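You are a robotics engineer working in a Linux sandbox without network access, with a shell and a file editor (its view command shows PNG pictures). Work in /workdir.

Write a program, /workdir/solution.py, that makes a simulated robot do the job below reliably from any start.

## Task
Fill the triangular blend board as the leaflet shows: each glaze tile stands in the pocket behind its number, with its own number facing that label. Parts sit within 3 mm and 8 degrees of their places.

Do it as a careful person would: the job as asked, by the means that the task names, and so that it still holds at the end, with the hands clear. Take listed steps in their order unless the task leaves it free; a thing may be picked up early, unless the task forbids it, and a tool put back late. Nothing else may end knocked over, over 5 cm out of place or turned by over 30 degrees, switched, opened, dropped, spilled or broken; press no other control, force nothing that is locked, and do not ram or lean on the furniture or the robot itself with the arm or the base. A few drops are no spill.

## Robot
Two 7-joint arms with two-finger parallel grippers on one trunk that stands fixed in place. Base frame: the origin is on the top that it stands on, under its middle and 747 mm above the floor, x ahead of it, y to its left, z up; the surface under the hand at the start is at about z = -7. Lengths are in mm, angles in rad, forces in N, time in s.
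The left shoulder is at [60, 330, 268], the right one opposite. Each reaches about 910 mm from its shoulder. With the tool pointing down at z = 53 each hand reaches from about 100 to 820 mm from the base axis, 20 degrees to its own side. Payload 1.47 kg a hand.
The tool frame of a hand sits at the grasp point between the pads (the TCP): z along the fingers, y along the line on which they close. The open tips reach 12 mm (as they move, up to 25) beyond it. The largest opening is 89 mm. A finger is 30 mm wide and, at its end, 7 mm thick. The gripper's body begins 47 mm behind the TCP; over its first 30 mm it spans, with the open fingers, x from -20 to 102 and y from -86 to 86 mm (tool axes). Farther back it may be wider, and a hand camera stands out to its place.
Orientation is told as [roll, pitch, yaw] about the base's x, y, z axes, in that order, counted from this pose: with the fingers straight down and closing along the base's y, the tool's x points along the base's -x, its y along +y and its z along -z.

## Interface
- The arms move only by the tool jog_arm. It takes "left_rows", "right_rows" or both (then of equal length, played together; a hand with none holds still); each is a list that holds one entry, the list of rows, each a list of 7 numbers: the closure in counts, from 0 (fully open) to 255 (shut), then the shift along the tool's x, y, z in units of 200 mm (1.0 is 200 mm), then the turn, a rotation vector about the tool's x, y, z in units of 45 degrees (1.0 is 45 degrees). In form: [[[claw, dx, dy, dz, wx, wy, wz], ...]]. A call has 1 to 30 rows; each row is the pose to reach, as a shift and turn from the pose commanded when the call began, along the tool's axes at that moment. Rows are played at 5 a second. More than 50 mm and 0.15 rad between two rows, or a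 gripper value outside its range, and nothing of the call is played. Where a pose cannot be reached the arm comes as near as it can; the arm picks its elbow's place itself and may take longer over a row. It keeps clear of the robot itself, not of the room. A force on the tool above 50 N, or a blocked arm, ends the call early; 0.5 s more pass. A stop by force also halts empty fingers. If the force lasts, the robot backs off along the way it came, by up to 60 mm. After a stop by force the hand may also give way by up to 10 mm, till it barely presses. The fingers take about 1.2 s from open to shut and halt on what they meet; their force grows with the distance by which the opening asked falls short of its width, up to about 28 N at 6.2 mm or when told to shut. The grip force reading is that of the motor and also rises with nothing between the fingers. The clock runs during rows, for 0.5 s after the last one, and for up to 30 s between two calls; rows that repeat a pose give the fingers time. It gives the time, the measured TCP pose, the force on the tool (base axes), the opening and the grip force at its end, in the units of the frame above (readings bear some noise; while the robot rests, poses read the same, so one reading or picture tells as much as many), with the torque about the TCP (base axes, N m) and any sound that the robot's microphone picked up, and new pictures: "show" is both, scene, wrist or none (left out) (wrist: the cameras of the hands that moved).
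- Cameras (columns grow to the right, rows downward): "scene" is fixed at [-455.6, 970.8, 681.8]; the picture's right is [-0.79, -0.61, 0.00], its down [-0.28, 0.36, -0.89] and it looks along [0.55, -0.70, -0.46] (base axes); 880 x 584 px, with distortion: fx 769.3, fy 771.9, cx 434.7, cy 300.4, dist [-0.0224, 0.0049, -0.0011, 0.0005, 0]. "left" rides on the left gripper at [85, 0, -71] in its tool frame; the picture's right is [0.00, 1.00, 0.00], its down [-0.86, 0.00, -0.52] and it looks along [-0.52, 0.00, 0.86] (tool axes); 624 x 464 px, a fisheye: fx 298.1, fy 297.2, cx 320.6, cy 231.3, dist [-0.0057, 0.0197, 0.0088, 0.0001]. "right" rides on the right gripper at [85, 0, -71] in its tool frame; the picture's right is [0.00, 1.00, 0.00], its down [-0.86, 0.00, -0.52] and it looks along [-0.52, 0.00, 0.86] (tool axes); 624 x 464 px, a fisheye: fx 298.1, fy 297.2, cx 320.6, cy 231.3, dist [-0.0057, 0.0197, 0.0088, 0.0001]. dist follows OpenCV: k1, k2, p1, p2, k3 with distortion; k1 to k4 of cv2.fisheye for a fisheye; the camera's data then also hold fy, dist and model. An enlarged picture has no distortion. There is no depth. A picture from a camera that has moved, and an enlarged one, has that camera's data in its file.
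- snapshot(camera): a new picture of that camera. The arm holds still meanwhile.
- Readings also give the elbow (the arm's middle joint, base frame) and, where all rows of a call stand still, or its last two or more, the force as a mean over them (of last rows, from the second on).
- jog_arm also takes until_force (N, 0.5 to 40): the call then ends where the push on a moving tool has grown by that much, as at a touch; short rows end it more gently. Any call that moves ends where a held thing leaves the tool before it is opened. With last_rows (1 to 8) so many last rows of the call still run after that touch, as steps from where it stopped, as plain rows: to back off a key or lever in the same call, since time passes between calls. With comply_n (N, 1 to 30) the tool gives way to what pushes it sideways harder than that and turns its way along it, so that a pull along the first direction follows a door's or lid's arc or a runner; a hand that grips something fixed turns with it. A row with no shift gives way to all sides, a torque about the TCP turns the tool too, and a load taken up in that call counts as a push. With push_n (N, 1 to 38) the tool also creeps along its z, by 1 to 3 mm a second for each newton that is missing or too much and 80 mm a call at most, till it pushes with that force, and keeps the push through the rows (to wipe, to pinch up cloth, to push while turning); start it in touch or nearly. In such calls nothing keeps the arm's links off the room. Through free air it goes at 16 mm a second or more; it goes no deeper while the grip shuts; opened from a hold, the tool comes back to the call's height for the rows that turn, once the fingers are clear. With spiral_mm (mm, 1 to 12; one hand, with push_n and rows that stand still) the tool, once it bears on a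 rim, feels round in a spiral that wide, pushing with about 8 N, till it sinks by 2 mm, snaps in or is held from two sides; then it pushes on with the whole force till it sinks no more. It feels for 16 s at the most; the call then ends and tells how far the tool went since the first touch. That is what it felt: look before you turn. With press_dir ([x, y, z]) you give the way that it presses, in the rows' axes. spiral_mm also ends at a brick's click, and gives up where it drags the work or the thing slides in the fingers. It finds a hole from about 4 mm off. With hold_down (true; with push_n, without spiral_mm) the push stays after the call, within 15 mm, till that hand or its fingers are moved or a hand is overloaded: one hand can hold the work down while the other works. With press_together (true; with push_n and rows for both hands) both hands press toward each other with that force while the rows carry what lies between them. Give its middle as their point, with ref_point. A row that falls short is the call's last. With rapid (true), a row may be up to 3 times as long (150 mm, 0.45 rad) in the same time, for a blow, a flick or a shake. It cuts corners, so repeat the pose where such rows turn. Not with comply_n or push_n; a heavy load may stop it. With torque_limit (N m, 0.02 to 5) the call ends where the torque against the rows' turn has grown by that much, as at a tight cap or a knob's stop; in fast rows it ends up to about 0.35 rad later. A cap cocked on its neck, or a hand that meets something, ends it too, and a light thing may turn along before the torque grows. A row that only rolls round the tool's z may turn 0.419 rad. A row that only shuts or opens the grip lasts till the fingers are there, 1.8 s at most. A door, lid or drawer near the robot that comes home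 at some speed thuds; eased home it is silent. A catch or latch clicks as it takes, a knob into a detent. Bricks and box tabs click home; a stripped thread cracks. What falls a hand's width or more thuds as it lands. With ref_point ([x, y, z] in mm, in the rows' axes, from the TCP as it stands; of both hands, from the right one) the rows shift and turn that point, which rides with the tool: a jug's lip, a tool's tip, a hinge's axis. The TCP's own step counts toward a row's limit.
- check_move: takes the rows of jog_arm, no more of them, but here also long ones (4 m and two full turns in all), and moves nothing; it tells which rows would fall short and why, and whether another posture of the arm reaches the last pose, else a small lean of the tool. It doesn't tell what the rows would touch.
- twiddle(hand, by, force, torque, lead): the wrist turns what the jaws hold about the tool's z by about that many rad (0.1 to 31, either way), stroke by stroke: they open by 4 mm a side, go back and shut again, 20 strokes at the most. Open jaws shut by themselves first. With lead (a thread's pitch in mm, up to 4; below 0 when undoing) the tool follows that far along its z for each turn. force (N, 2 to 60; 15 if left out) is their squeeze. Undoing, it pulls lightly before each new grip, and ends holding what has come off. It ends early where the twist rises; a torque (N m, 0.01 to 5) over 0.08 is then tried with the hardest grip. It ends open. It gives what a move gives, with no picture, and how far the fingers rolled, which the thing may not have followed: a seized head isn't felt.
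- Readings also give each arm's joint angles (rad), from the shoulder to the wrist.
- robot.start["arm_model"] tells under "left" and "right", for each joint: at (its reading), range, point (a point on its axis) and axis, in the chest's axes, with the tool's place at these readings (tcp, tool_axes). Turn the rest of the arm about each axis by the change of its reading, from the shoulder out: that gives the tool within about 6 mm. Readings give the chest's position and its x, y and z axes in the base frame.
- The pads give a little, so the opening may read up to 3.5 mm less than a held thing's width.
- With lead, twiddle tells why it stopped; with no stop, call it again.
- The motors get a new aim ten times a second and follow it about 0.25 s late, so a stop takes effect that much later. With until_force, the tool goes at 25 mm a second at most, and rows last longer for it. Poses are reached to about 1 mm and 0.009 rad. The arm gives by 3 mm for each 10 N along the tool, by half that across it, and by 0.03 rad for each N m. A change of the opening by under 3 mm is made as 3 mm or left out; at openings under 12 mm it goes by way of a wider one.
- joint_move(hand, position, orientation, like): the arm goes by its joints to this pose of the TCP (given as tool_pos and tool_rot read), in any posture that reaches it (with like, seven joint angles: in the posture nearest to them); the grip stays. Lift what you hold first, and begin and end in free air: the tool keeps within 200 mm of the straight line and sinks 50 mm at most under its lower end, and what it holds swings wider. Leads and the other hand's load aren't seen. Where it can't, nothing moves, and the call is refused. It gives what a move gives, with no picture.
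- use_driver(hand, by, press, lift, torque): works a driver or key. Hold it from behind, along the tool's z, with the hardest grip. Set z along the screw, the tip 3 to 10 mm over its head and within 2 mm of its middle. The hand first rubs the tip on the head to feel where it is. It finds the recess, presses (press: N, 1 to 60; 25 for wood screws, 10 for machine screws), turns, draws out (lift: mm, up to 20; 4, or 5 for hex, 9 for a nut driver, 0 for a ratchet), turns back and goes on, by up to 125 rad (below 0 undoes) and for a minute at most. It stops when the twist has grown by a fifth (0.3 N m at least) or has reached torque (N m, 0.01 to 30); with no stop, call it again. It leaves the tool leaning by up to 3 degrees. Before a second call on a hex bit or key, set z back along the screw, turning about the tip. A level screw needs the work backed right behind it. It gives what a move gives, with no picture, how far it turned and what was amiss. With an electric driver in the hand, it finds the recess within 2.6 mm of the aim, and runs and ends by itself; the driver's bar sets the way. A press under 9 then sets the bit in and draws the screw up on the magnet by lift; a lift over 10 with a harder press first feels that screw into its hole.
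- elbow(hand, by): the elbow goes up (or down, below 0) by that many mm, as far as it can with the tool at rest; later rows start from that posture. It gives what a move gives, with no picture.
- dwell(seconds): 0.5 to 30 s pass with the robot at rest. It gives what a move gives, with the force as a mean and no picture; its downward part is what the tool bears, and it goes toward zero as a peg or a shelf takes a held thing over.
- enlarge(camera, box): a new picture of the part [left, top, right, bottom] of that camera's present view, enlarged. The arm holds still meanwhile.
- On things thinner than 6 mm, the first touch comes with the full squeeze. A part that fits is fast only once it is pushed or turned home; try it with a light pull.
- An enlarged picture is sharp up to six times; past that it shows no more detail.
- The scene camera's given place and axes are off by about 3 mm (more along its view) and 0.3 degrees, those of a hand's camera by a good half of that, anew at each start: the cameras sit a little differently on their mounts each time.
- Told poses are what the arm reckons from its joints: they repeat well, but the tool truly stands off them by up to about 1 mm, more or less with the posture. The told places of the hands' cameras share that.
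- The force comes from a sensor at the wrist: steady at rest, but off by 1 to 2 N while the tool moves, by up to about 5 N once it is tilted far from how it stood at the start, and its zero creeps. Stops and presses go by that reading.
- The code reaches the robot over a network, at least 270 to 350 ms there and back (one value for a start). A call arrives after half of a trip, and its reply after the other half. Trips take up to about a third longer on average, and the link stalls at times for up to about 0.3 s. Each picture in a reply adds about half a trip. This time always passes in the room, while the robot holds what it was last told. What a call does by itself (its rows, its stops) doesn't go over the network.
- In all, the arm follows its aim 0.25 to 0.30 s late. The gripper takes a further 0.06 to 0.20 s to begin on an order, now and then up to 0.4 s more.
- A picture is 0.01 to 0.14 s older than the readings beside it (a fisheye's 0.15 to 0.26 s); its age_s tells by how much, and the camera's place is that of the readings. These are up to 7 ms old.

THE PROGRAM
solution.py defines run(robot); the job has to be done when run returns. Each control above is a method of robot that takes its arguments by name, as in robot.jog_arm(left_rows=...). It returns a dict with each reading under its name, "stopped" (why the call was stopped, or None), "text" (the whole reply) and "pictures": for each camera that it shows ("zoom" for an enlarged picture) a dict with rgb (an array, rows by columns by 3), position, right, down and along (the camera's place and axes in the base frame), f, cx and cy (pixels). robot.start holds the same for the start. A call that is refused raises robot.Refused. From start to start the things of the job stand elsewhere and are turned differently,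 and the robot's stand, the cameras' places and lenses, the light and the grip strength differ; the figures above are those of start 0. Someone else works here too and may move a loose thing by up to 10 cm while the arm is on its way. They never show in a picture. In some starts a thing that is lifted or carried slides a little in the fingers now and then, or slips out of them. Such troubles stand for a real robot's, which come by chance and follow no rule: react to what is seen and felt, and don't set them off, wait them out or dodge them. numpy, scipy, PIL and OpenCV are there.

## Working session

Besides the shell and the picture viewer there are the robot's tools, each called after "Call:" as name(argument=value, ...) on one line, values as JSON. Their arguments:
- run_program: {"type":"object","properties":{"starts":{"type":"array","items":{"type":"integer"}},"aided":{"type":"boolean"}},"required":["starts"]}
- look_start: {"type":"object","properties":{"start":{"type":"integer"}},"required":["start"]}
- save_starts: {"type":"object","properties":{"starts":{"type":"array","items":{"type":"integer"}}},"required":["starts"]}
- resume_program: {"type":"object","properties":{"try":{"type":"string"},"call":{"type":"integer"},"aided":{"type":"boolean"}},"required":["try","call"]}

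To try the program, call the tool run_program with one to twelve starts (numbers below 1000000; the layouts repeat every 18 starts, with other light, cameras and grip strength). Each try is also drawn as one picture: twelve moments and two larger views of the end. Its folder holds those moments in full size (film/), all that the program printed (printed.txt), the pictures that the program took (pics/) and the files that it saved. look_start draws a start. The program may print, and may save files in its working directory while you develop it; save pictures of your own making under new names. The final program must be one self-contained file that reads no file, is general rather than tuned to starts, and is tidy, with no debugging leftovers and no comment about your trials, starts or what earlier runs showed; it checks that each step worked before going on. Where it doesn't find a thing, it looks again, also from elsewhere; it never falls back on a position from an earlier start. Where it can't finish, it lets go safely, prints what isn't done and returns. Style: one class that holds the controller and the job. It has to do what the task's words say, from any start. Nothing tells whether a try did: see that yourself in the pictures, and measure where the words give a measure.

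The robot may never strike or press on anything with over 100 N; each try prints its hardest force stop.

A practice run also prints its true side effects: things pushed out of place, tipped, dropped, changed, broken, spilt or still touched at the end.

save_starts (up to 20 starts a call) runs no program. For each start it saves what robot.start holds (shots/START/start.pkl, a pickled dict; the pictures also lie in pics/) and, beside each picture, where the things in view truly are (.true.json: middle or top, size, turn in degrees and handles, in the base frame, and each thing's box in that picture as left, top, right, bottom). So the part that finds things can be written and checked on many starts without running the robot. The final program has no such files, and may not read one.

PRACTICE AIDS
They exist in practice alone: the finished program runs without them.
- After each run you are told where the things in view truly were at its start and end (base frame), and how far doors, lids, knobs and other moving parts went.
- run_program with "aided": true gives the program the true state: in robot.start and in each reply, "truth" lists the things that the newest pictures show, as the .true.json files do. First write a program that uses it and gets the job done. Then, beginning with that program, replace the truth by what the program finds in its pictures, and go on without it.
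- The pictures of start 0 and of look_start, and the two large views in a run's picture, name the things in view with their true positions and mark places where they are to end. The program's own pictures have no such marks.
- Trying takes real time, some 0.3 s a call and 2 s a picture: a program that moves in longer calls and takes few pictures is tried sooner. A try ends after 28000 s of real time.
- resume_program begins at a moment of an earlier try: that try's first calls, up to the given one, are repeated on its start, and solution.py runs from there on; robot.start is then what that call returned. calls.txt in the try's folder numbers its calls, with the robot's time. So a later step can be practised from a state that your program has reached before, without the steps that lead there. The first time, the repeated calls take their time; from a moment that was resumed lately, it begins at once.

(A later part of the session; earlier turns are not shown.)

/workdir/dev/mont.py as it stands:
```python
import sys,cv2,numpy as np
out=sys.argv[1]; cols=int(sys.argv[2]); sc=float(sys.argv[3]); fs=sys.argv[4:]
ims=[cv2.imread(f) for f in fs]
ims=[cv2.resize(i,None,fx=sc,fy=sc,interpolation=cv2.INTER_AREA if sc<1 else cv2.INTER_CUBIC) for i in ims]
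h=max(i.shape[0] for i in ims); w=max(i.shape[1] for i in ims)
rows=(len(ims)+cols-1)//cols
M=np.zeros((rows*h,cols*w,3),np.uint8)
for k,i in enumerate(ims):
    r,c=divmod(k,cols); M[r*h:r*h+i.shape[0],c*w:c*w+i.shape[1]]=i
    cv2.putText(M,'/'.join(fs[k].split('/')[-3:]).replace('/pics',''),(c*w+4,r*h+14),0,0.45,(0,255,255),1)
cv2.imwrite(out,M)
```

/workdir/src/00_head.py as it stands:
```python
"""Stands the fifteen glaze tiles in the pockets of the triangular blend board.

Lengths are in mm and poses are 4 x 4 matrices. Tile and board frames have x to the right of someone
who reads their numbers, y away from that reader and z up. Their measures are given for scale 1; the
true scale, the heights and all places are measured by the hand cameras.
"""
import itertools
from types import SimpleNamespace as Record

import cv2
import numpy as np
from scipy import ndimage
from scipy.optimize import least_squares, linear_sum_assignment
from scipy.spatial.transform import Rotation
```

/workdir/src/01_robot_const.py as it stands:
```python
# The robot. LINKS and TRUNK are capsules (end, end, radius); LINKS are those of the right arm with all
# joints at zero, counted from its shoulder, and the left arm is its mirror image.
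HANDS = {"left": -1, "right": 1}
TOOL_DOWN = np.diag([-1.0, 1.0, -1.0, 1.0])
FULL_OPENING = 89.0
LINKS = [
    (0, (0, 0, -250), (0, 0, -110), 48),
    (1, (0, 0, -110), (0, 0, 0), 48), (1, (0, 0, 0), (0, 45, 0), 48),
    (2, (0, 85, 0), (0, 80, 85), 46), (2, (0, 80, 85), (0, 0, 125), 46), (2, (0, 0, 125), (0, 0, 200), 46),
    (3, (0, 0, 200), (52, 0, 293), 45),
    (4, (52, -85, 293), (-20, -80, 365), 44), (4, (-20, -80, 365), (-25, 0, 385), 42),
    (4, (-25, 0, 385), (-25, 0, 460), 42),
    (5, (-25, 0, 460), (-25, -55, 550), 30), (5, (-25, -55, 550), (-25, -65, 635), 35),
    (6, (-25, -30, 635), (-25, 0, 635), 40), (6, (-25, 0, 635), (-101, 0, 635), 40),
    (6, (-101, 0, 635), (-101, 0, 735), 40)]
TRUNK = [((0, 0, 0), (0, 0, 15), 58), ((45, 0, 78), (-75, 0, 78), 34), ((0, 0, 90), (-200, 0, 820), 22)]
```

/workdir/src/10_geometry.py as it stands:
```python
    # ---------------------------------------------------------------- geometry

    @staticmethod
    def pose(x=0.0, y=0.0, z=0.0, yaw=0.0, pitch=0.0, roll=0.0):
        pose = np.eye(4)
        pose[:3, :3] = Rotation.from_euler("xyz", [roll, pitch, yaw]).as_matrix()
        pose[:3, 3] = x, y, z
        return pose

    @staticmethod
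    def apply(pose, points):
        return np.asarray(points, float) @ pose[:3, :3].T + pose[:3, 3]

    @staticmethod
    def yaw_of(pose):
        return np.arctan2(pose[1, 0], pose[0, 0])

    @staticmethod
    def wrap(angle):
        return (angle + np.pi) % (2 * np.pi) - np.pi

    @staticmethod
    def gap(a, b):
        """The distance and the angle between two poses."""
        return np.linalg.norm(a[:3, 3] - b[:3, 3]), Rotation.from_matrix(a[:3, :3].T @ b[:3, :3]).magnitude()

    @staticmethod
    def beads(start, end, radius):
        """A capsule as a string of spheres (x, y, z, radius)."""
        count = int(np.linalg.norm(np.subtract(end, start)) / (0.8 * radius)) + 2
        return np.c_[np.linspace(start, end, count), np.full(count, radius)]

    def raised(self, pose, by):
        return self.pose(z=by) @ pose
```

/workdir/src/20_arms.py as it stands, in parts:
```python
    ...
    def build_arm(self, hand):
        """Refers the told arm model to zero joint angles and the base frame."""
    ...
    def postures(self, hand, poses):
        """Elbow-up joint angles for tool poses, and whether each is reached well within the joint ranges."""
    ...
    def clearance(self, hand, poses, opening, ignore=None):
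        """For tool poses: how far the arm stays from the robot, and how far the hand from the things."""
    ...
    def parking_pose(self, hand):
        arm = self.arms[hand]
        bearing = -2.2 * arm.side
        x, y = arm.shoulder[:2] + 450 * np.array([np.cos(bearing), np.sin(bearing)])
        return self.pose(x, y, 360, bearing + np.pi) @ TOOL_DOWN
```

```bash
cd /workdir && cat > src/30_motion.py <<'E'
    # ---------------------------------------------------------------- motion

    def tool(self, hand):
        roll, pitch, yaw = self.readings[hand + "_tool_rot"]
        return self.pose(*self.readings[hand + "_tool_pos"], yaw, pitch, roll) @ TOOL_DOWN

    def rows(self, hand, poses):
        """Tool poses as rows for the hand as it stands."""
        steps = np.linalg.inv(self.tool(hand)) @ np.asarray(poses)
        turns = Rotation.from_matrix(steps[:, :3, :3]).as_rotvec() / (np.pi / 4)
        claw = np.full(len(steps), round(255 * (1 - self.opening[hand] / FULL_OPENING)))
        return {hand + "_rows": [np.c_[claw, steps[:, :3, 3] / 200, turns].tolist()]}

    def line(self, start, goal, step=40.0):
        """Poses on the straight way from start to goal, close enough together to be rows."""
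        distance, angle = self.gap(start, goal)
        shares = np.linspace(0, 1, int(max(distance / step, angle / 0.13)) + 2)[1:, None]
        turn = Rotation.from_matrix(start[:3, :3].T @ goal[:3, :3]).as_rotvec()
        poses = np.tile(np.eye(4), (len(shares), 1, 1))
        poses[:, :3, :3] = start[:3, :3] @ Rotation.from_rotvec(shares * turn).as_matrix()
        poses[:, :3, 3] = start[:3, 3] + shares * (goal[:3, 3] - start[:3, 3])
        return list(poses)

    def follow(self, hand, path, step=40.0, **options):
        """Moves the hand through poses; False if the robot stopped it on the way."""
        path = list(path)
        while path:
            poses, last = [], self.tool(hand)
            while path and len(poses) < 30:
                last = self.line(last, path[0], step)[0]
                poses.append(last)
                if np.allclose(last, path[0], atol=1e-6):
                    path.pop(0)
            self.readings = self.robot.jog_arm(**self.rows(hand, poses), **options)
            if self.readings["stopped"] or self.gap(self.tool(hand), poses[-1])[0] > 15:
                return False
        return True

    def in_reach(self, hand, path):
        """Asks the robot whether the hand can follow the path from where it is."""
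        picks = np.unique(np.linspace(0, len(path) - 1, min(len(path), 30)).round().astype(int))
        try:
            return "fall short" not in self.robot.check_move(**self.rows(hand, [path[i] for i in picks]))["text"]
        except self.robot.Refused:
            return False

    def set_opening(self, hand, opening):
        self.opening[hand] = opening
        self.follow(hand, [self.tool(hand)])

    def route(self, hand, start, wrist_angle, goal, height):
        """A path that rises to the height, swings round the shoulder the way the wrist can turn, and sinks."""
        arm = self.arms[hand]
        ends = []
        for pose, joint in ((start, wrist_angle), (goal, self.postures(hand, [goal])[0][0, 6])):
            wrist = (pose[:3, 3] - 247 * pose[:3, 2] - arm.shoulder)[:2]
            heading = np.arctan2(-pose[0, 1], pose[1, 1])
            twist = arm.side * (np.arctan2(wrist[1], wrist[0]) - heading) - np.pi
            ends.append([*wrist, max(pose[2, 3], height), joint + self.wrap(twist - joint),
                         np.arctan2(pose[2, 0], -pose[2, 2])])
        (a, b), shares = np.array(ends), np.linspace(0, 1, 121)
        radii, bearings = np.hypot([a[0], b[0]], [a[1], b[1]]), np.arctan2([a[1], b[1]], [a[0], b[0]])
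        swing = min(1.0, max(abs(b[3] - a[3]), 2 * abs(bearings[1] - bearings[0])) / 1.5)
        across = []
        for share in shares:
            x, y, z, twist, lean = a + share * (b - a)
            middle = swing * min(1.0, 4 * share, 4 - 4 * share)
            radius = max(np.hypot(x, y), radii.min() + middle * max(0.0, 270 - radii.min()))
            bearing = np.arctan2(y, x) if np.ptp(bearings) < 2 else bearings[0] + share * np.diff(bearings)[0]
            lean -= middle * (lean - np.clip(lean, -0.1, 0.3))
            pose = self.pose(0, 0, z, bearing - arm.side * (twist + np.pi), lean) @ TOOL_DOWN
            wrist = arm.shoulder[:2] + radius * np.array([np.cos(bearing), np.sin(bearing)])
            pose[:2, 3] = wrist + 247 * pose[:2, 2]
            across.append(pose)
        path = self.line(start, across[0])
        for pose, following in zip(across[1:], across[2:]):
            distance, angle = self.gap(path[-1], following)
            if distance > 40 or angle > 0.13:
                path.append(pose)
        return path + [across[-1]] + self.line(across[-1], goal)

    def travel(self, hand, goal, height):
        """Takes the hand to the goal over everything lower than the height; False if it does not get there."""
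        for extra in (0, 80, 180):
            start = self.tool(hand)
            path = self.route(hand, start, self.readings[hand + "_joint angles"][6], goal, height + extra)
            if self.in_reach(hand, path):
                return self.follow(hand, path) and self.gap(self.tool(hand), goal)[0] < 5
        return False

    def swing(self, hand, goal):
        """Goes by the joints into the elbow-up posture at a goal high above the table."""
        angles, _ = self.postures(hand, [goal])
        orientation = Rotation.from_matrix((goal @ TOOL_DOWN)[:3, :3]).as_euler("xyz")
        try:
            self.readings = self.robot.joint_move(hand=hand, position=goal[:3, 3].tolist(),
                                                  orientation=orientation.tolist(), like=angles[0].tolist())
        except self.robot.Refused:
            return False
        return not self.readings["stopped"]

    def survey_pose(self, hand, bearing, radius=330, height=330, twist=1.57):
        arm = self.arms[hand]
        x, y = arm.shoulder[:2] + radius * np.array([np.cos(bearing), arm.side * np.sin(bearing)])
        return self.pose(x, y, height, arm.side * (bearing - twist - np.pi), 0.3) @ TOOL_DOWN

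E
cat > dev/gather1.py <<'E'
    def __init__(self, robot):
        self.robot, self.readings = robot, robot.start
        self.arms = {hand: self.build_arm(hand) for hand in HANDS}
        self.trunk = np.vstack([self.beads(*capsule) for capsule in TRUNK])
        self.parking_angles = {hand: self.postures(hand, [self.parking_pose(hand)])[0][0] for hand in HANDS}
        self.opening = {h: FULL_OPENING for h in HANDS}
    def distance_to_things(self, c, i): return c[..., 2]
import json
def run(robot):
    j = J(robot); T = {t['name']: t for t in robot.start['truth']}; log = open('log.txt', 'w')
    def snap(h, box=None):
        r = robot.snapshot(camera=h) if box is None else robot.enlarge(camera=h, box=box)
        T.update({t['name']: t for t in r['truth']})
    def say(h, *a): print(h, *a, j.readings['time'], j.readings[h+'_tool_pos'], j.readings[h+'_joint angles'], file=log)
    order = sorted(HANDS, key=lambda h: -abs(j.tool(h)[1, 3]))
    for h in order:
        j.follow(h, [j.raised(j.tool(h), max(0, 360 - j.tool(h)[2, 3]))])
    say(order[0], 'park', j.swing(order[0], j.parking_pose(order[0])))
    for h in order[::-1]:
        for k, b in enumerate(np.linspace(1.45, -2.0, 8)):
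            g = j.survey_pose(h, b)
            ok = j.swing(h, g) if k == 0 else j.travel(h, g, 300)
            say(h, 'survey', round(b, 2), ok); snap(h)
        say(h, 'park', j.swing(h, j.parking_pose(h)))
    json.dump(list(T.values()), open('truth.json', 'w'))
E
(cat src/00_head.py src/01_robot_const.py; echo "class J:"; cat src/10_geometry.py src/20_arms.py src/30_motion.py dev/gather1.py) > solution.py
```

```text
(no output)
```

Call:
run_program(starts=[9,13], aided=true)

```text
start 9: the program ran to its end; ended at 71 s after 51 calls; force stops 0; side effects: none; picture: runs/005_start9/film.png
truly, at the start (base frame, mm): number one tile middle [343.0, 280.0, 26.0], turned -99.0 degrees; number two tile middle [432.0, -308.0, 26.0], turned 176.0 degrees; number three tile middle [448.0, 261.0, 26.0], turned -84.0 degrees; number four tile middle [279.0, -175.0, 26.0], turned -104.0 degrees; number five tile middle [164.0, 366.0, 27.0], turned -72.0 degrees; number six tile middle [486.0, -109.0, 27.0], turned -84.0 degrees; number seven tile middle [119.0, 222.0, 26.0], turned -108.0 degrees; number eight tile middle [480.0, 325.0, 26.0], turned -52.0 degrees; number nine tile middle [241.0, 374.0, 26.0], turned -113.0 degrees; number ten tile middle [497.0, -232.0, 26.0], turned -122.0 degrees; number eleven tile middle [463.0, -162.0, 27.0], turned 168.0 degrees; number twelve tile middle [228.0, 423.0, 26.0], turned -83.0 degrees; number thirteen tile middle [245.0, 310.0, 26.0], turned -54.0 degrees; number fourteen tile middle [410.0, -198.0, 26.0], turned -99.0 degrees; number fifteen tile middle [378.0, -141.0, 27.0], turned -44.0 degrees; blend board middle [382.0, 68.0, 12.0], turned -84.0 degrees
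truly, at the end (base frame, mm): number one tile middle [343.0, 280.0, 26.0], turned -99.0 degrees; number two tile middle [432.0, -308.0, 26.0], turned 176.0 degrees; number three tile middle [448.0, 261.0, 26.0], turned -84.0 degrees; number four tile middle [279.0, -175.0, 26.0], turned -104.0 degrees; number five tile middle [164.0, 366.0, 27.0], turned -72.0 degrees; number six tile middle [486.0, -109.0, 27.0], turned -84.0 degrees; number eight tile middle [480.0, 325.0, 26.0], turned -52.0 degrees; number nine tile middle [241.0, 374.0, 26.0], turned -113.0 degrees; number ten tile middle [497.0, -232.0, 26.0], turned -122.0 degrees; number eleven tile middle [463.0, -162.0, 27.0], turned 168.0 degrees; number twelve tile middle [228.0, 423.0, 26.0], turned -83.0 degrees; number thirteen tile middle [245.0, 310.0, 26.0], turned -54.0 degrees; number fourteen tile middle [410.0, -198.0, 26.0], turned -99.0 degrees; number fifteen tile middle [378.0, -141.0, 27.0], turned -44.0 degrees

start 13: the program ran to its end; ended at 71 s after 51 calls; force stops 0; side effects: none; picture: runs/005_start13/film.png
truly, at the start (base frame, mm): number one tile middle [293.0, -30.0, 21.0], turned -41.0 degrees; number two tile middle [38.0, -542.0, 21.0], turned -81.0 degrees; number three tile middle [380.0, -67.0, 21.0], turned -87.0 degrees; number four tile middle [208.0, -497.0, 21.0], turned 131.0 degrees; number five tile middle [143.0, 86.0, 21.0], turned -158.0 degrees; number six tile middle [382.0, -474.0, 21.0], turned -69.0 degrees; number eight tile middle [244.0, 11.0, 21.0], turned -85.0 degrees; number nine tile middle [377.0, 52.0, 20.0], turned -96.0 degrees; number ten tile middle [302.0, -551.0, 20.0], turned -108.0 degrees; number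 eleven tile middle [409.0, -553.0, 21.0], turned 27.0 degrees; number twelve tile middle [68.0, 123.0, 21.0], turned -60.0 degrees; number thirteen tile middle [209.0, 122.0, 21.0], turned -85.0 degrees; number fourteen tile middle [79.0, -482.0, 21.0], turned -131.0 degrees; number fifteen tile middle [338.0, -484.0, 21.0], turned -92.0 degrees; leaflet middle [574.0, -243.0, 136.0], turned -92.0 degrees; blend board middle [294.0, -256.0, 7.0], turned -92.0 degrees
truly, at the end (base frame, mm): number two tile middle [38.0, -542.0, 21.0], turned -81.0 degrees; number three tile middle [380.0, -67.0, 21.0], turned -87.0 degrees; number four tile middle [208.0, -497.0, 21.0], turned 131.0 degrees; number five tile middle [143.0, 86.0, 21.0], turned -158.0 degrees; number six tile middle [382.0, -474.0, 21.0], turned -69.0 degrees; number seven tile middle [87.0, -42.0, 21.0], turned -110.0 degrees; number ten tile middle [302.0, -551.0, 20.0], turned -108.0 degrees; number eleven tile middle [409.0, -553.0, 21.0], turned 27.0 degrees; number twelve tile middle [68.0, 123.0, 21.0], turned -60.0 degrees; number thirteen tile middle [209.0, 122.0, 21.0], turned -85.0 degrees; number fourteen tile middle [79.0, -482.0, 21.0], turned -131.0 degrees; number fifteen tile middle [338.0, -484.0, 21.0], turned -92.0 degrees
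```

```bash
cd /workdir; cat runs/005_start9/log.txt; python3 dev/mont.py dev/m1.png 4 0.72 $(ls runs/005_start9/pics/*.png | tail -16)
```

```text
left park True 7.0 [-205.0, 693.5, 360.0] [-2.026, -0.089, -0.164, 1.759, -0.016, 1.475, 0.016]
right survey 1.45 True 12.8 [99.9, -2.0, 329.7] [1.583, -0.476, 0.061, 2.218, -0.269, 1.464, 1.794]
right survey 0.96 True 15.9 [250.7, -60.3, 329.9] [1.342, -0.482, -0.138, 2.21, -0.349, 1.497, 1.878]
right survey 0.46 True 18.9 [354.9, -181.8, 330.0] [1.129, -0.518, -0.342, 2.208, -0.445, 1.541, 1.979]
right survey -0.03 True 22.0 [389.3, -339.0, 330.0] [0.902, -0.576, -0.527, 2.19, -0.538, 1.614, 2.087]
right survey -0.52 True 25.2 [345.7, -494.7, 330.8] [0.654, -0.672, -0.672, 2.173, -0.641, 1.703, 2.196]
right survey -1.01 True 28.2 [234.9, -609.9, 330.1] [0.377, -0.787, -0.77, 2.155, -0.738, 1.813, 2.307]
right survey -1.51 True 31.3 [80.6, -658.0, 330.2] [0.061, -0.93, -0.813, 2.138, -0.826, 1.941, 2.426]
right survey -2.0 True 34.5 [-77.2, -629.9, 330.4] [-0.274, -1.061, -0.827, 2.115, -0.904, 2.073, 2.522]
right park True 38.8 [-204.6, -693.6, 359.8] [-2.091, -0.094, -0.101, 1.768, -0.012, 1.466, 0.01]
left survey 1.45 True 44.6 [99.5, 2.6, 330.2] [1.583, -0.48, 0.061, 2.218, -0.269, 1.464, 1.794]
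left survey 0.96 True 47.8 [250.6, 60.4, 329.5] [1.347, -0.483, -0.143, 2.213, -0.351, 1.496, 1.878]
left survey 0.46 True 51.2 [354.9, 182.8, 329.4] [1.133, -0.517, -0.346, 2.204, -0.447, 1.546, 1.984]
left survey -0.03 True 54.3 [389.6, 339.3, 330.2] [0.899, -0.578, -0.524, 2.192, -0.541, 1.611, 2.086]
left survey -0.52 True 57.4 [347.3, 495.0, 329.5] [0.654, -0.665, -0.675, 2.173, -0.639, 1.7, 2.19]
left survey -1.01 True 60.5 [233.9, 610.7, 330.8] [0.377, -0.791, -0.77, 2.154, -0.738, 1.817, 2.309]
left survey -1.51 True 63.6 [81.0, 658.8, 329.7] [0.061, -0.927, -0.815, 2.14, -0.827, 1.937, 2.421]
left survey -2.0 True 66.7 [-77.3, 630.6, 330.3] [-0.267, -1.056, -0.833, 2.11, -0.904, 2.077, 2.522]
left park True 71.1 [-205.2, 693.6, 360.0] [-2.073, -0.093, -0.12, 1.765, -0.01, 1.468, 0.005]
```

View /workdir/dev/m1.png

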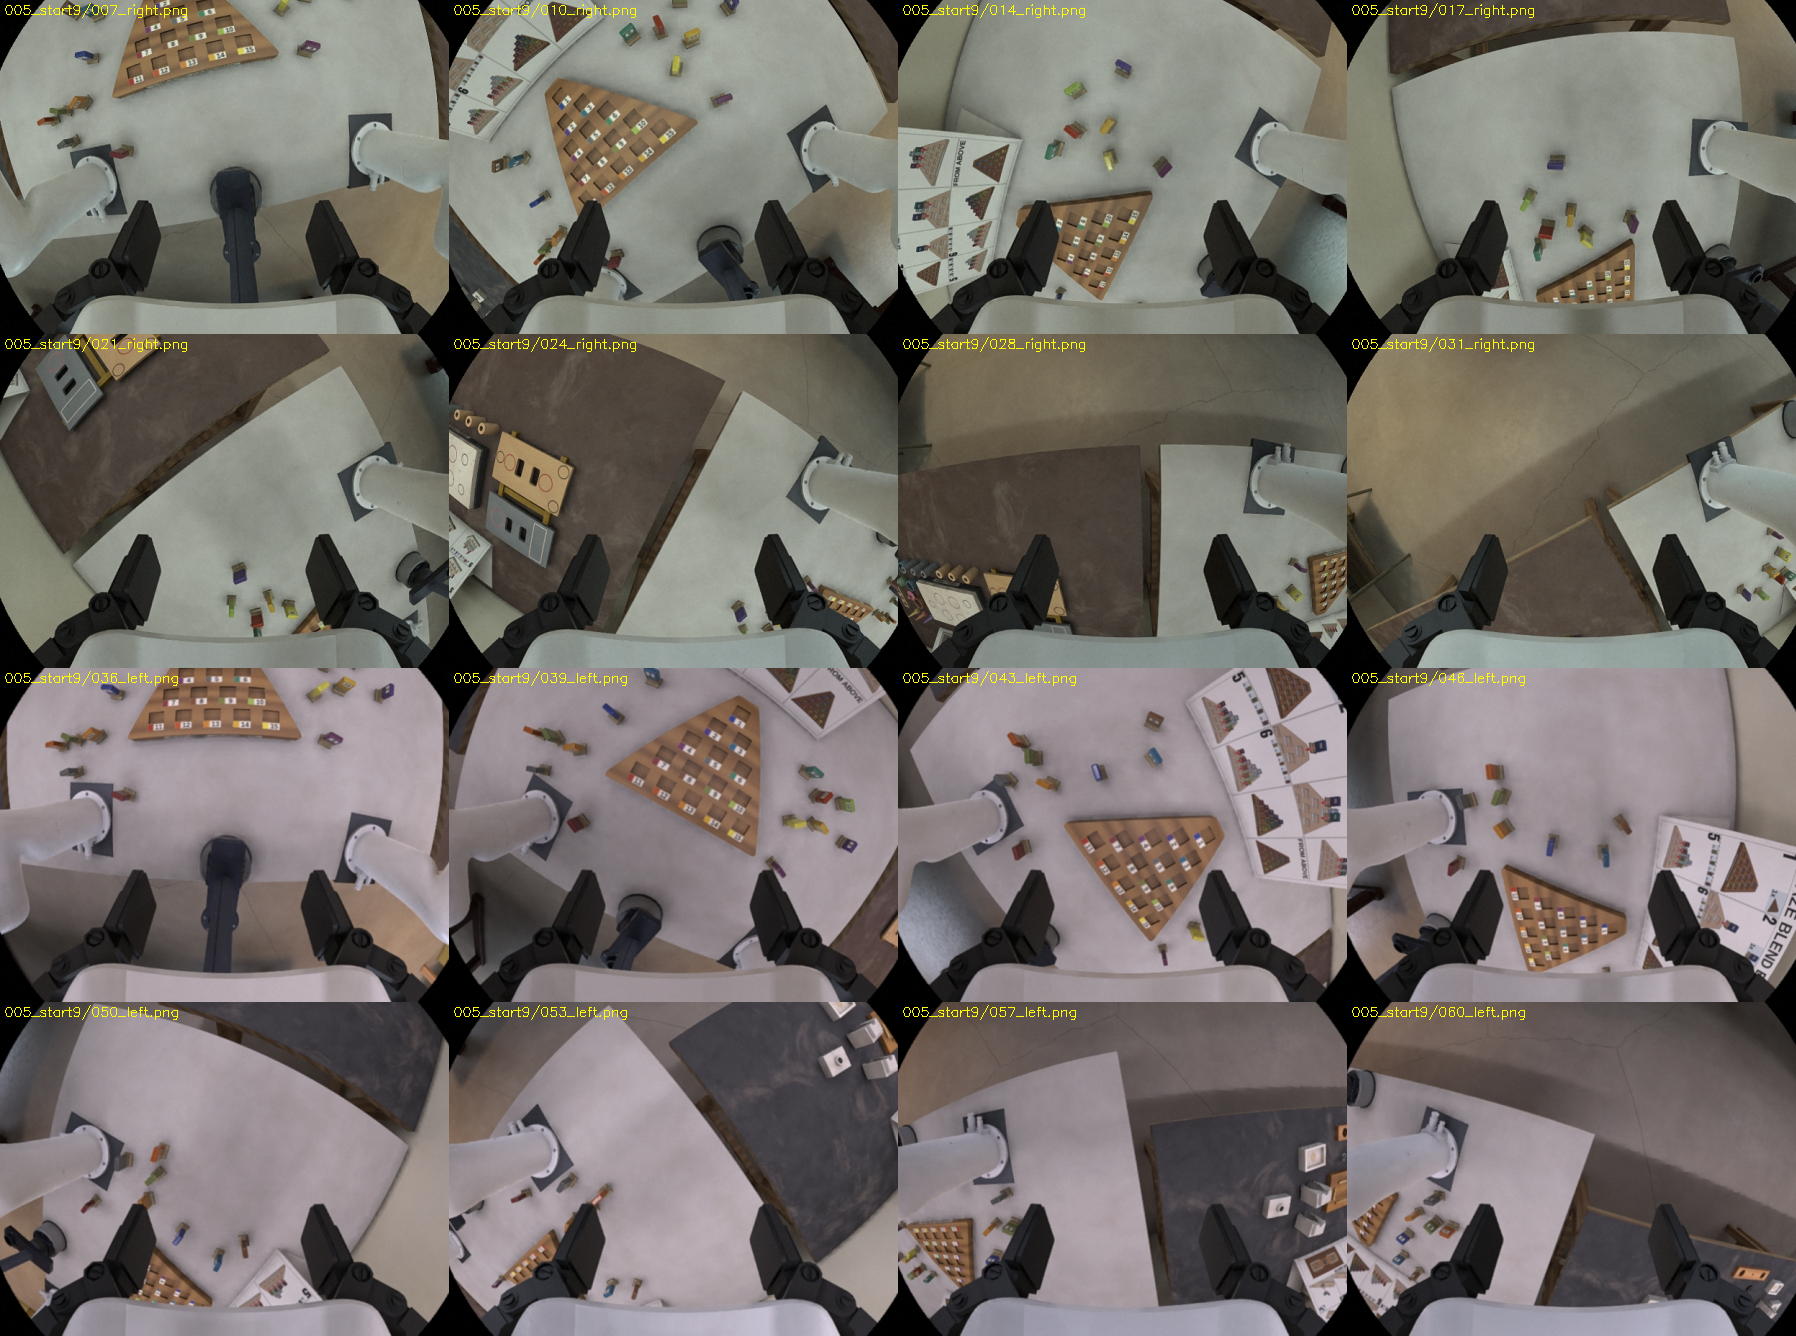

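```bash
cd /workdir && cat > src/40_camera.py <<'E'
    # ---------------------------------------------------------------- cameras

    def as_view(self, hand, picture):
        """A picture of a hand camera with its pose, and the state of that hand."""
        pose = np.eye(4)
        pose[:3, :3] = Rotation.from_matrix(np.c_[picture["right"], picture["down"], picture["along"]]).as_matrix()
        pose[:3, 3] = picture["position"]
        return Record(hand=hand, rgb=picture["rgb"], pose=pose, centre=np.array([picture["cx"], picture["cy"]]),
                      focal=np.array([picture["f"], picture.get("fy", picture["f"])]),
                      fisheye=picture["dist"] if picture.get("model") == "fisheye" else None,
                      opening=self.readings[hand + "_gripper_width"])

    @staticmethod
    def project(view, points):
        local = (np.asarray(points, float) - view.pose[:3, 3]) @ view.pose[:3, :3]
        if view.fisheye is None:
            return view.centre + view.focal * local[..., :2] / np.maximum(local[..., 2:], 1.0)
        across = np.linalg.norm(local[..., :2], axis=-1, keepdims=True) + 1e-9
        angle = np.minimum(np.arctan2(across, local[..., 2:]), 1.5)
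        bent = angle * np.polyval([*view.fisheye[::-1], 1], angle ** 2)
        return view.centre + view.focal * local[..., :2] * bent / across

    @staticmethod
    def rays(view, pixels):
        """Unit directions in the base frame through pixels."""
        flat = (np.asarray(pixels, float) - view.centre) / view.focal
        bent = np.linalg.norm(flat, axis=-1, keepdims=True) + 1e-9
        angle = np.arctan(bent)
        if view.fisheye is not None:
            angle = bent
            for _ in range(6):
                angle = bent / np.polyval([*view.fisheye[::-1], 1], angle ** 2)
        return np.concatenate([flat / bent * np.sin(angle), np.cos(angle)], axis=-1) @ view.pose[:3, :3].T

    @staticmethod
    def sample(image, pixels):
        """Interpolated image values at pixels of any shape."""
        flat = np.asarray(pixels, np.float32).reshape(-1, 2)
        padded = np.resize(flat, (len(flat) // 1024 + 1, 1024, 2))
        values = cv2.remap(image, padded, None, cv2.INTER_LINEAR, borderMode=cv2.BORDER_REPLICATE)
        return values.reshape(-1, *image.shape[2:])[:len(flat)].reshape(*np.shape(pixels)[:-1], *image.shape[2:])

    def wide_view(self, hand):
        return self.as_view(hand, self.robot.snapshot(camera=hand)["pictures"][hand])

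    def close_view(self, hand, points):
        """An enlarged picture of the region that holds the points."""
        lens = self.lenses[hand]
        pixels = self.project(lens, self.apply(np.linalg.inv(self.tool(hand)), points))
        size = np.array(lens.rgb.shape[1::-1])
        half = np.clip(np.ptp(pixels, axis=0).max() / 2, 52, size.min() / 2)
        middle = np.clip((pixels.min(axis=0) + pixels.max(axis=0)) / 2, half, size - half)
        box = np.r_[middle - half, middle + half].round().astype(int).tolist()
        return self.as_view(hand, self.robot.enlarge(camera=hand, box=box)["pictures"]["zoom"])

    def viewing_pose(self, hand, target, azimuth, elevation, distance, aside):
        """The tool pose whose camera sees the target from that direction, turned aside by an angle."""
        eye = target + distance * np.r_[np.cos(elevation) * np.array([np.cos(azimuth), np.sin(azimuth)]),
                                        np.sin(elevation)]
        ahead = np.arctan2(np.sin(elevation), np.cos(elevation) * np.cos(aside))
        pose = self.pose(yaw=azimuth + np.pi + aside, pitch=ahead - 1.15) @ TOOL_DOWN
        pose[:3, 3] = eye - pose[:3, :3] @ self.lenses[hand].pose[:3, 3]
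        return pose

E
cat > dev/gather2.py <<'E'
    def __init__(self, robot):
        self.robot, self.readings = robot, robot.start
        self.arms = {hand: self.build_arm(hand) for hand in HANDS}
        self.trunk = np.vstack([self.beads(*capsule) for capsule in TRUNK])
        self.parking_angles = {hand: self.postures(hand, [self.parking_pose(hand)])[0][0] for hand in HANDS}
        self.opening = {h: FULL_OPENING for h in HANDS}
        self.lenses = {h: self.as_view(h, robot.start['pictures'][h]) for h in HANDS}
        for h in HANDS: self.lenses[h].pose = np.linalg.inv(self.tool(h)) @ self.lenses[h].pose
    def distance_to_things(self, c, i): return np.minimum(c[..., 2] - 65, (self.tip - c[..., 0]) * .9 + c[..., 2] * .43)
import json, pickle
NAMES="one two three four five six seven eight nine ten eleven twelve thirteen fourteen fifteen".split()
class Spy:
    def __init__(s, r): s.r = r; s.start = r.start; s.Refused = r.Refused; s.T = {t['name']: t for t in r.start['truth']}
    def __getattr__(s, n):
        def f(**k):
            r = getattr(s.r, n)(**k)
            if r.get('pictures'): s.T.update({t['name']: t for t in r['truth']})
            return r
        return f
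def run(robot):
    robot = Spy(robot); j = J(robot); T = robot.T; log = open('log.txt', 'w'); D = []; rng = np.random.default_rng(int(j.tool('left')[0, 3] * 10))
    def keep(v, kind, n=None):
        d = dict(vars(v)); d['rgb'] = cv2.imencode('.png', v.rgb)[1]; d.update(kind=kind, n=n, tool=j.tool(v.hand), truth=dict(T)); D.append(d)
    def say(h, *a): print(h, *a, j.readings['time'], j.readings[h+'_tool_pos'], j.readings[h+'_joint angles'], file=log)
    order = sorted(HANDS, key=lambda h: -abs(j.tool(h)[1, 3]))
    for h in order:
        j.follow(h, [j.raised(j.tool(h), max(0, 360 - j.tool(h)[2, 3]))])
    say(order[0], 'park', j.swing(order[0], j.parking_pose(order[0])))
    done = set()
    for h in order[::-1]:
        for k, b in enumerate((1.2, .75, .3, -.15, -.65, -1.2)):
            g = j.survey_pose(h, b, 360, 270)
            ok = j.swing(h, j.raised(g, 80)) and j.travel(h, g, 200) if k == 0 else j.travel(h, g, 200)
            say(h, 'survey', round(b, 2), ok); keep(j.wide_view(h), 'survey')
        if 'blend board' not in T:
            j.swing(h, j.parking_pose(h)); continue
        b = T['blend board']; j.tip = b['centre'][0] + b['size'][1] / 2; bc = np.array([b['centre'][0] - 30, b['centre'][1], b['foot_top_z'][1]])
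        def go(target, azs, els, ds):
            c = [(a, e, d, s) for d in ds for a in azs for e in els for s in (0, -.5, .5)]
            P = [j.viewing_pose(h, target, *x) for x in c]; r, t = j.clearance(h, P, 89)
            for i in np.flatnonzero((r > 25) & (t > 20))[:3]:
                if j.travel(h, P[i], 150): return True
                say(h, 'failed', c[i], r[i])
            return False
        for az, el, d, rad in ((3.14, 1.1, 330, 130), (1.57, 1.2, 250, 110), (-1.57, 1.2, 250, 110), (3.14, 1.0, 170, 45)):
            if go(bc, (az, az + .3, az - .3), (el,), (d,)):
                keep(j.close_view(h, bc + rad * np.array([[1, 0, 0], [-1, 0, 0], [0, 1, 0], [0, -1, 0]])), 'board'); say(h, 'board')
        for n in sorted(range(1, 16), key=lambda n: T.get(f'number {NAMES[n-1]} tile', {'centre': [0, 0]})['centre'][1]):
            t = T.get(f'number {NAMES[n-1]} tile')
            if t is None or n in done or (h == order[1] and (t['centre'][1] - bc[1]) * HANDS[h] > 0): continue
            c = np.array(t['centre']); az = np.radians(t['yaw'] - 90) + (np.pi if rng.random() < .2 else 0)
            if go(c, az + rng.permutation([0, .3, -.3, .6, -.6, .9, -.9, 1.57]), rng.permutation([.9, 1.05]), (190, 260)):
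                keep(j.close_view(h, c + 48 * np.vstack([np.eye(3), -np.eye(3)])), 'tile', n); done.add(n); say(h, 'tile', n)
        j.follow(h, [j.raised(j.tool(h), max(0, 360 - j.tool(h)[2, 3]))])
        say(h, 'park', j.swing(h, j.parking_pose(h)))
    pickle.dump(dict(views=D, truth=T, lenses={h: j.lenses[h].pose for h in HANDS}, start={k: v for k, v in robot.start.items()}), open('data.pkl', 'wb'))
E
(cat src/00_head.py src/01_robot_const.py; echo "class J:"; cat src/10_geometry.py src/20_arms.py src/30_motion.py src/40_camera.py dev/gather2.py) > solution.py
```

```text
(no output)
```

Call:
run_program(starts=[0,9,13], aided=true)

```text
start 0: the program ran to its end; ended at 195 s after 179 calls; force stops 0; side effects: none; picture: runs/006_start0/film.png
truly, at the start (base frame, mm): number one tile middle [321.0, 283.0, 24.0], turned -89.0 degrees; number two tile middle [58.0, -190.0, 24.0], turned -64.0 degrees; number three tile middle [373.0, 230.0, 24.0], turned -72.0 degrees; number four tile middle [148.0, -166.0, 24.0], turned -55.0 degrees; number five tile middle [272.0, 361.0, 24.0], turned -67.0 degrees; number six tile middle [398.0, -157.0, 24.0], turned -109.0 degrees; number seven tile middle [240.0, 308.0, 24.0], turned 70.0 degrees; number eight tile middle [454.0, 270.0, 24.0], turned -118.0 degrees; number nine tile middle [459.0, 346.0, 23.0], turned -179.0 degrees; number ten tile middle [249.0, -212.0, 23.0], turned -75.0 degrees; number eleven tile middle [346.0, -254.0, 24.0], turned -56.0 degrees; number twelve tile middle [308.0, 458.0, 24.0], turned -92.0 degrees; number thirteen tile middle [242.0, 457.0, 24.0], turned -67.0 degrees; number fourteen tile middle [216.0, -307.0, 24.0], turned -84.0 degrees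; number fifteen tile middle [336.0, -183.0, 24.0], turned -121.0 degrees; blend board middle [334.0, 49.0, 8.0], turned -96.0 degrees
truly, at the end (base frame, mm): number one tile middle [321.0, 283.0, 24.0], turned -89.0 degrees; number two tile middle [58.0, -190.0, 24.0], turned -64.0 degrees; number four tile middle [148.0, -166.0, 24.0], turned -55.0 degrees; number five tile middle [272.0, 361.0, 24.0], turned -67.0 degrees; number six tile middle [398.0, -157.0, 24.0], turned -109.0 degrees; number seven tile middle [240.0, 308.0, 24.0], turned 70.0 degrees; number eight tile middle [454.0, 270.0, 24.0], turned -118.0 degrees; number nine tile middle [459.0, 346.0, 23.0], turned -179.0 degrees; number ten tile middle [249.0, -212.0, 23.0], turned -75.0 degrees; number eleven tile middle [346.0, -254.0, 24.0], turned -56.0 degrees; number twelve tile middle [308.0, 458.0, 24.0], turned -92.0 degrees; number thirteen tile middle [242.0, 457.0, 24.0], turned -67.0 degrees; number fourteen tile middle [216.0, -307.0, 24.0], turned -84.0 degrees; number fifteen tile middle [336.0, -183.0, 24.0], turned -121.0 degrees

start 9: the program ran to its end; ended at 184 s after 193 calls; force stops 0; side effects: none; picture: runs/006_start9/film.png
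truly, at the start (base frame, mm): number one tile middle [343.0, 280.0, 26.0], turned -99.0 degrees; number two tile middle [432.0, -308.0, 26.0], turned 176.0 degrees; number three tile middle [448.0, 261.0, 26.0], turned -84.0 degrees; number four tile middle [279.0, -175.0, 26.0], turned -104.0 degrees; number five tile middle [164.0, 366.0, 27.0], turned -72.0 degrees; number six tile middle [486.0, -109.0, 27.0], turned -84.0 degrees; number seven tile middle [119.0, 222.0, 26.0], turned -108.0 degrees; number eight tile middle [480.0, 325.0, 26.0], turned -52.0 degrees; number nine tile middle [241.0, 374.0, 26.0], turned -113.0 degrees; number ten tile middle [497.0, -232.0, 26.0], turned -122.0 degrees; number eleven tile middle [463.0, -162.0, 27.0], turned 168.0 degrees; number twelve tile middle [228.0, 423.0, 26.0], turned -83.0 degrees; number thirteen tile middle [245.0, 310.0, 26.0], turned -54.0 degrees; number fourteen tile middle [410.0, -198.0, 26.0], turned -99.0 degrees; number fifteen tile middle [378.0, -141.0, 27.0], turned -44.0 degrees; blend board middle [382.0, 68.0, 12.0], turned -84.0 degrees
truly, at the end (base frame, mm): number one tile middle [343.0, 280.0, 26.0], turned -99.0 degrees; number two tile middle [432.0, -308.0, 26.0], turned 176.0 degrees; number three tile middle [448.0, 261.0, 26.0], turned -84.0 degrees; number four tile middle [279.0, -175.0, 26.0], turned -104.0 degrees; number five tile middle [164.0, 366.0, 27.0], turned -72.0 degrees; number six tile middle [486.0, -109.0, 27.0], turned -84.0 degrees; number seven tile middle [119.0, 222.0, 26.0], turned -108.0 degrees; number eight tile middle [480.0, 325.0, 26.0], turned -52.0 degrees; number nine tile middle [241.0, 374.0, 26.0], turned -113.0 degrees; number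 ten tile middle [497.0, -232.0, 26.0], turned -122.0 degrees; number eleven tile middle [463.0, -162.0, 27.0], turned 168.0 degrees; number twelve tile middle [228.0, 423.0, 26.0], turned -83.0 degrees; number thirteen tile middle [245.0, 310.0, 26.0], turned -54.0 degrees; number fourteen tile middle [410.0, -198.0, 26.0], turned -99.0 degrees; number fifteen tile middle [378.0, -141.0, 27.0], turned -44.0 degrees

start 13: the program ran to its end; ended at 188 s after 134 calls; force stops 0; side effects: none; picture: runs/006_start13/film.png
truly, at the start (base frame, mm): number one tile middle [293.0, -30.0, 21.0], turned -41.0 degrees; number two tile middle [38.0, -542.0, 21.0], turned -81.0 degrees; number three tile middle [380.0, -67.0, 21.0], turned -87.0 degrees; number four tile middle [208.0, -497.0, 21.0], turned 131.0 degrees; number five tile middle [143.0, 86.0, 21.0], turned -158.0 degrees; number six tile middle [382.0, -474.0, 21.0], turned -69.0 degrees; number eight tile middle [244.0, 11.0, 21.0], turned -85.0 degrees; number nine tile middle [377.0, 52.0, 20.0], turned -96.0 degrees; number ten tile middle [302.0, -551.0, 20.0], turned -108.0 degrees; number eleven tile middle [409.0, -553.0, 21.0], turned 27.0 degrees; number twelve tile middle [68.0, 123.0, 21.0], turned -60.0 degrees; number thirteen tile middle [209.0, 122.0, 21.0], turned -85.0 degrees; number fourteen tile middle [79.0, -482.0, 21.0], turned -131.0 degrees; number fifteen tile middle [338.0, -484.0, 21.0], turned -92.0 degrees; leaflet middle [574.0, -243.0, 136.0], turned -92.0 degrees; blend board middle [294.0, -256.0, 7.0], turned -92.0 degrees
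truly, at the end (base frame, mm): number one tile middle [293.0, -30.0, 21.0], turned -41.0 degrees; number two tile middle [38.0, -542.0, 21.0], turned -81.0 degrees; number three tile middle [380.0, -67.0, 21.0], turned -87.0 degrees; number four tile middle [208.0, -497.0, 21.0], turned 131.0 degrees; number five tile middle [143.0, 86.0, 21.0], turned -158.0 degrees; number six tile middle [382.0, -474.0, 21.0], turned -69.0 degrees; number seven tile middle [87.0, -42.0, 21.0], turned -110.0 degrees; number eight tile middle [244.0, 11.0, 21.0], turned -85.0 degrees; number nine tile middle [377.0, 52.0, 20.0], turned -96.0 degrees; number ten tile middle [302.0, -551.0, 20.0], turned -108.0 degrees; number eleven tile middle [409.0, -553.0, 21.0], turned 27.0 degrees; number twelve tile middle [68.0, 123.0, 21.0], turned -60.0 degrees; number thirteen tile middle [209.0, 122.0, 21.0], turned -85.0 degrees; number fourteen tile middle [79.0, -482.0, 21.0], turned -131.0 degrees; number fifteen tile middle [338.0, -484.0, 21.0], turned -92.0 degrees
```

```bash
cd /workdir; for s in 0 9 13; do echo $s $(grep -c failed runs/006_start$s/log.txt) $(grep -c ' tile' runs/006_start$s/log.txt); done; grep -v survey runs/006_start9/log.txt | cut -c1-170 | head -40; python3 dev/mont.py dev/m1.png 6 0.48 $(ls runs/006_start9/pics/*zoom.png)
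```

```text
0 27 13
9 33 12
13 10 15
left park True 7.0 [-205.0, 693.5, 360.0] [-2.026, -0.089, -0.164, 1.759, -0.016, 1.475, 0.016]
right failed (3.14, 1.1, 330, 0) 175.04194953328297 30.7 [190.5, -665.7, 270.1] [0.103, -0.634, -0.876, 2.246, -0.724, 1.548, 2.244]
right failed (3.14, 1.1, 330, -0.5) 165.50500996969552 30.7 [190.5, -665.7, 270.1] [0.103, -0.634, -0.876, 2.246, -0.724, 1.548, 2.244]
right failed (3.14, 1.1, 330, 0.5) 174.0529051034095 30.7 [190.5, -665.7, 270.1] [0.103, -0.634, -0.876, 2.246, -0.724, 1.548, 2.244]
right failed (1.57, 1.2, 250, 0) 175.94658101069174 30.7 [190.5, -665.7, 270.1] [0.103, -0.634, -0.876, 2.246, -0.724, 1.548, 2.244]
right failed (1.57, 1.2, 250, -0.5) 168.92246175852657 30.7 [190.5, -665.7, 270.1] [0.103, -0.634, -0.876, 2.246, -0.724, 1.548, 2.244]
right failed (1.57, 1.2, 250, 0.5) 184.73381594538984 30.7 [190.5, -665.7, 270.1] [0.103, -0.634, -0.876, 2.246, -0.724, 1.548, 2.244]
right board 43.3 [351.5, 58.8, 182.4] [1.047, 0.131, -0.112, 2.011, -0.021, 1.044, 2.519]
right failed (3.14, 1.0, 170, 0) 164.4743717676902 43.3 [351.5, 58.8, 182.4] [1.047, 0.131, -0.112, 2.011, -0.021, 1.044, 2.519]
right failed (3.14, 1.0, 170, -0.5) 156.5015061418914 43.3 [351.5, 58.8, 182.4] [1.047, 0.131, -0.112, 2.011, -0.021, 1.044, 2.519]
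right failed (3.14, 1.0, 170, 0.5) 172.68288790452783 43.3 [351.5, 58.8, 182.4] [1.047, 0.131, -0.112, 2.011, -0.021, 1.044, 2.519]
right failed (np.float64(2.4009831567151236), np.float64(1.05), 190, 0) 128.3198592467185 43.3 [351.5, 58.8, 182.4] [1.047, 0.131, -0.112, 2.011, -0.021, 1.044, 2.519]
right failed (np.float64(2.4009831567151236), np.float64(1.05), 190, -0.5) 118.30090298326954 43.3 [351.5, 58.8, 182.4] [1.047, 0.131, -0.112, 2.011, -0.021, 1.044, 2.519
right failed (np.float64(2.4009831567151236), np.float64(1.05), 190, 0.5) 137.07277327200887 43.3 [351.5, 58.8, 182.4] [1.047, 0.131, -0.112, 2.011, -0.021, 1.044, 2.519]
right failed (np.float64(-3.4000980142279786), np.float64(1.05), 190, 0) 150.00224687256193 43.3 [351.5, 58.8, 182.4] [1.047, 0.131, -0.112, 2.011, -0.021, 1.044, 2.519]
right failed (np.float64(-3.4000980142279786), np.float64(1.05), 190, -0.5) 144.90996814853577 43.3 [351.5, 58.8, 182.4] [1.047, 0.131, -0.112, 2.011, -0.021, 1.044, 2.51
right failed (np.float64(-3.4000980142279786), np.float64(0.9), 190, 0) 135.45844924842925 43.3 [351.5, 58.8, 182.4] [1.047, 0.131, -0.112, 2.011, -0.021, 1.044, 2.519]
right failed (np.float64(-3.5986722862692826), np.float64(1.05), 190, 0) 128.88716842042314 43.3 [351.5, 58.8, 182.4] [1.047, 0.131, -0.112, 2.011, -0.021, 1.044, 2.519]
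right failed (np.float64(-3.5986722862692826), np.float64(1.05), 190, -0.5) 118.78521801692631 43.3 [351.5, 58.8, 182.4] [1.047, 0.131, -0.112, 2.011, -0.021, 1.044, 2.51
right failed (np.float64(-3.5986722862692826), np.float64(1.05), 190, 0.5) 137.7543469290141 43.3 [351.5, 58.8, 182.4] [1.047, 0.131, -0.112, 2.011, -0.021, 1.044, 2.519]
right failed (np.float64(-4.2859387488689995), np.float64(1.05), 190, 0) 99.14536292545199 43.3 [351.5, 58.8, 182.4] [1.047, 0.131, -0.112, 2.011, -0.021, 1.044, 2.519]
right tile 4 63.9 [233.6, -176.4, 122.6] [1.197, -0.789, -0.501, 2.937, -0.443, 1.012, -0.408]
right tile 11 67.4 [465.3, -158.6, 129.5] [1.201, 0.127, -0.787, 2.22, 0.035, 0.913, -0.677]
right tile 15 73.6 [374.2, -141.2, 128.7] [1.445, -0.4, -0.908, 2.623, -0.525, 0.74, -2.393]
right tile 6 77.2 [483.3, -107.6, 128.7] [1.435, 0.241, -0.942, 2.176, 0.136, 0.806, -1.93]
right park True 85.1 [-204.8, -693.8, 359.9] [-2.096, -0.094, -0.099, 1.768, -0.007, 1.466, 0.005]
left failed (3.14, 1.1, 330, 0) 146.70283390397398 108.8 [191.0, 665.7, 270.2] [0.103, -0.632, -0.878, 2.243, -0.719, 1.55, 2.241]
left failed (3.14, 1.1, 330, -0.5) 154.18562520753753 108.8 [191.0, 665.7, 270.2] [0.103, -0.632, -0.878, 2.243, -0.719, 1.55, 2.241]
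left failed (3.14, 1.1, 330, 0.5) 138.79924182847475 108.8 [191.0, 665.7, 270.2] [0.103, -0.632, -0.878, 2.243, -0.719, 1.55, 2.241]
left board 117.9 [350.8, 77.2, 181.7] [1.005, -0.201, -0.258, 2.381, -0.106, 1.0, 2.381]
left board 126.9 [351.7, 58.0, 184.0] [1.421, -0.262, -0.661, 2.4, -0.155, 0.922, -0.702]
left board 131.8 [354.9, 68.6, 110.6] [1.653, -0.188, -0.906, 2.567, -0.429, 0.625, -2.059]
left tile 2 136.0 [418.2, -296.4, 127.8] [1.396, 0.876, -0.518, 1.211, 0.391, 0.909, -2.997]
left failed (np.float64(-4.300098014227978), np.float64(0.9), 190, 0) 187.9304612099182 136.0 [418.2, -296.4, 127.8] [1.396, 0.876, -0.518, 1.211, 0.391, 0.909, -2.997]
left failed (np.float64(-4.300098014227978), np.float64(0.9), 190, -0.5) 188.3183564717644 136.0 [418.2, -296.4, 127.8] [1.396, 0.876, -0.518, 1.211, 0.391, 0.909, -2.997
left failed (np.float64(-4.300098014227978), np.float64(1.05), 190, 0) 180.91607923869944 136.0 [418.2, -296.4, 127.8] [1.396, 0.876, -0.518, 1.211, 0.391, 0.909, -2.997]
left tile 14 145.1 [407.9, -215.7, 128.8] [1.429, 1.098, -0.88, 0.873, 0.562, 1.576, -0.923]
left tile 7 150.3 [113.2, 205.3, 127.8] [1.887, -1.19, -0.546, 3.033, -0.534, 1.532, -0.058]
left tile 3 154.6 [431.7, 252.4, 127.4] [1.728, -1.243, -1.274, 2.571, -1.398, 1.454, -1.532]
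left tile 1 157.4 [340.1, 277.8, 128.8] [1.475, -1.316, -1.117, 2.756, -1.161, 1.531, -1.262]
```

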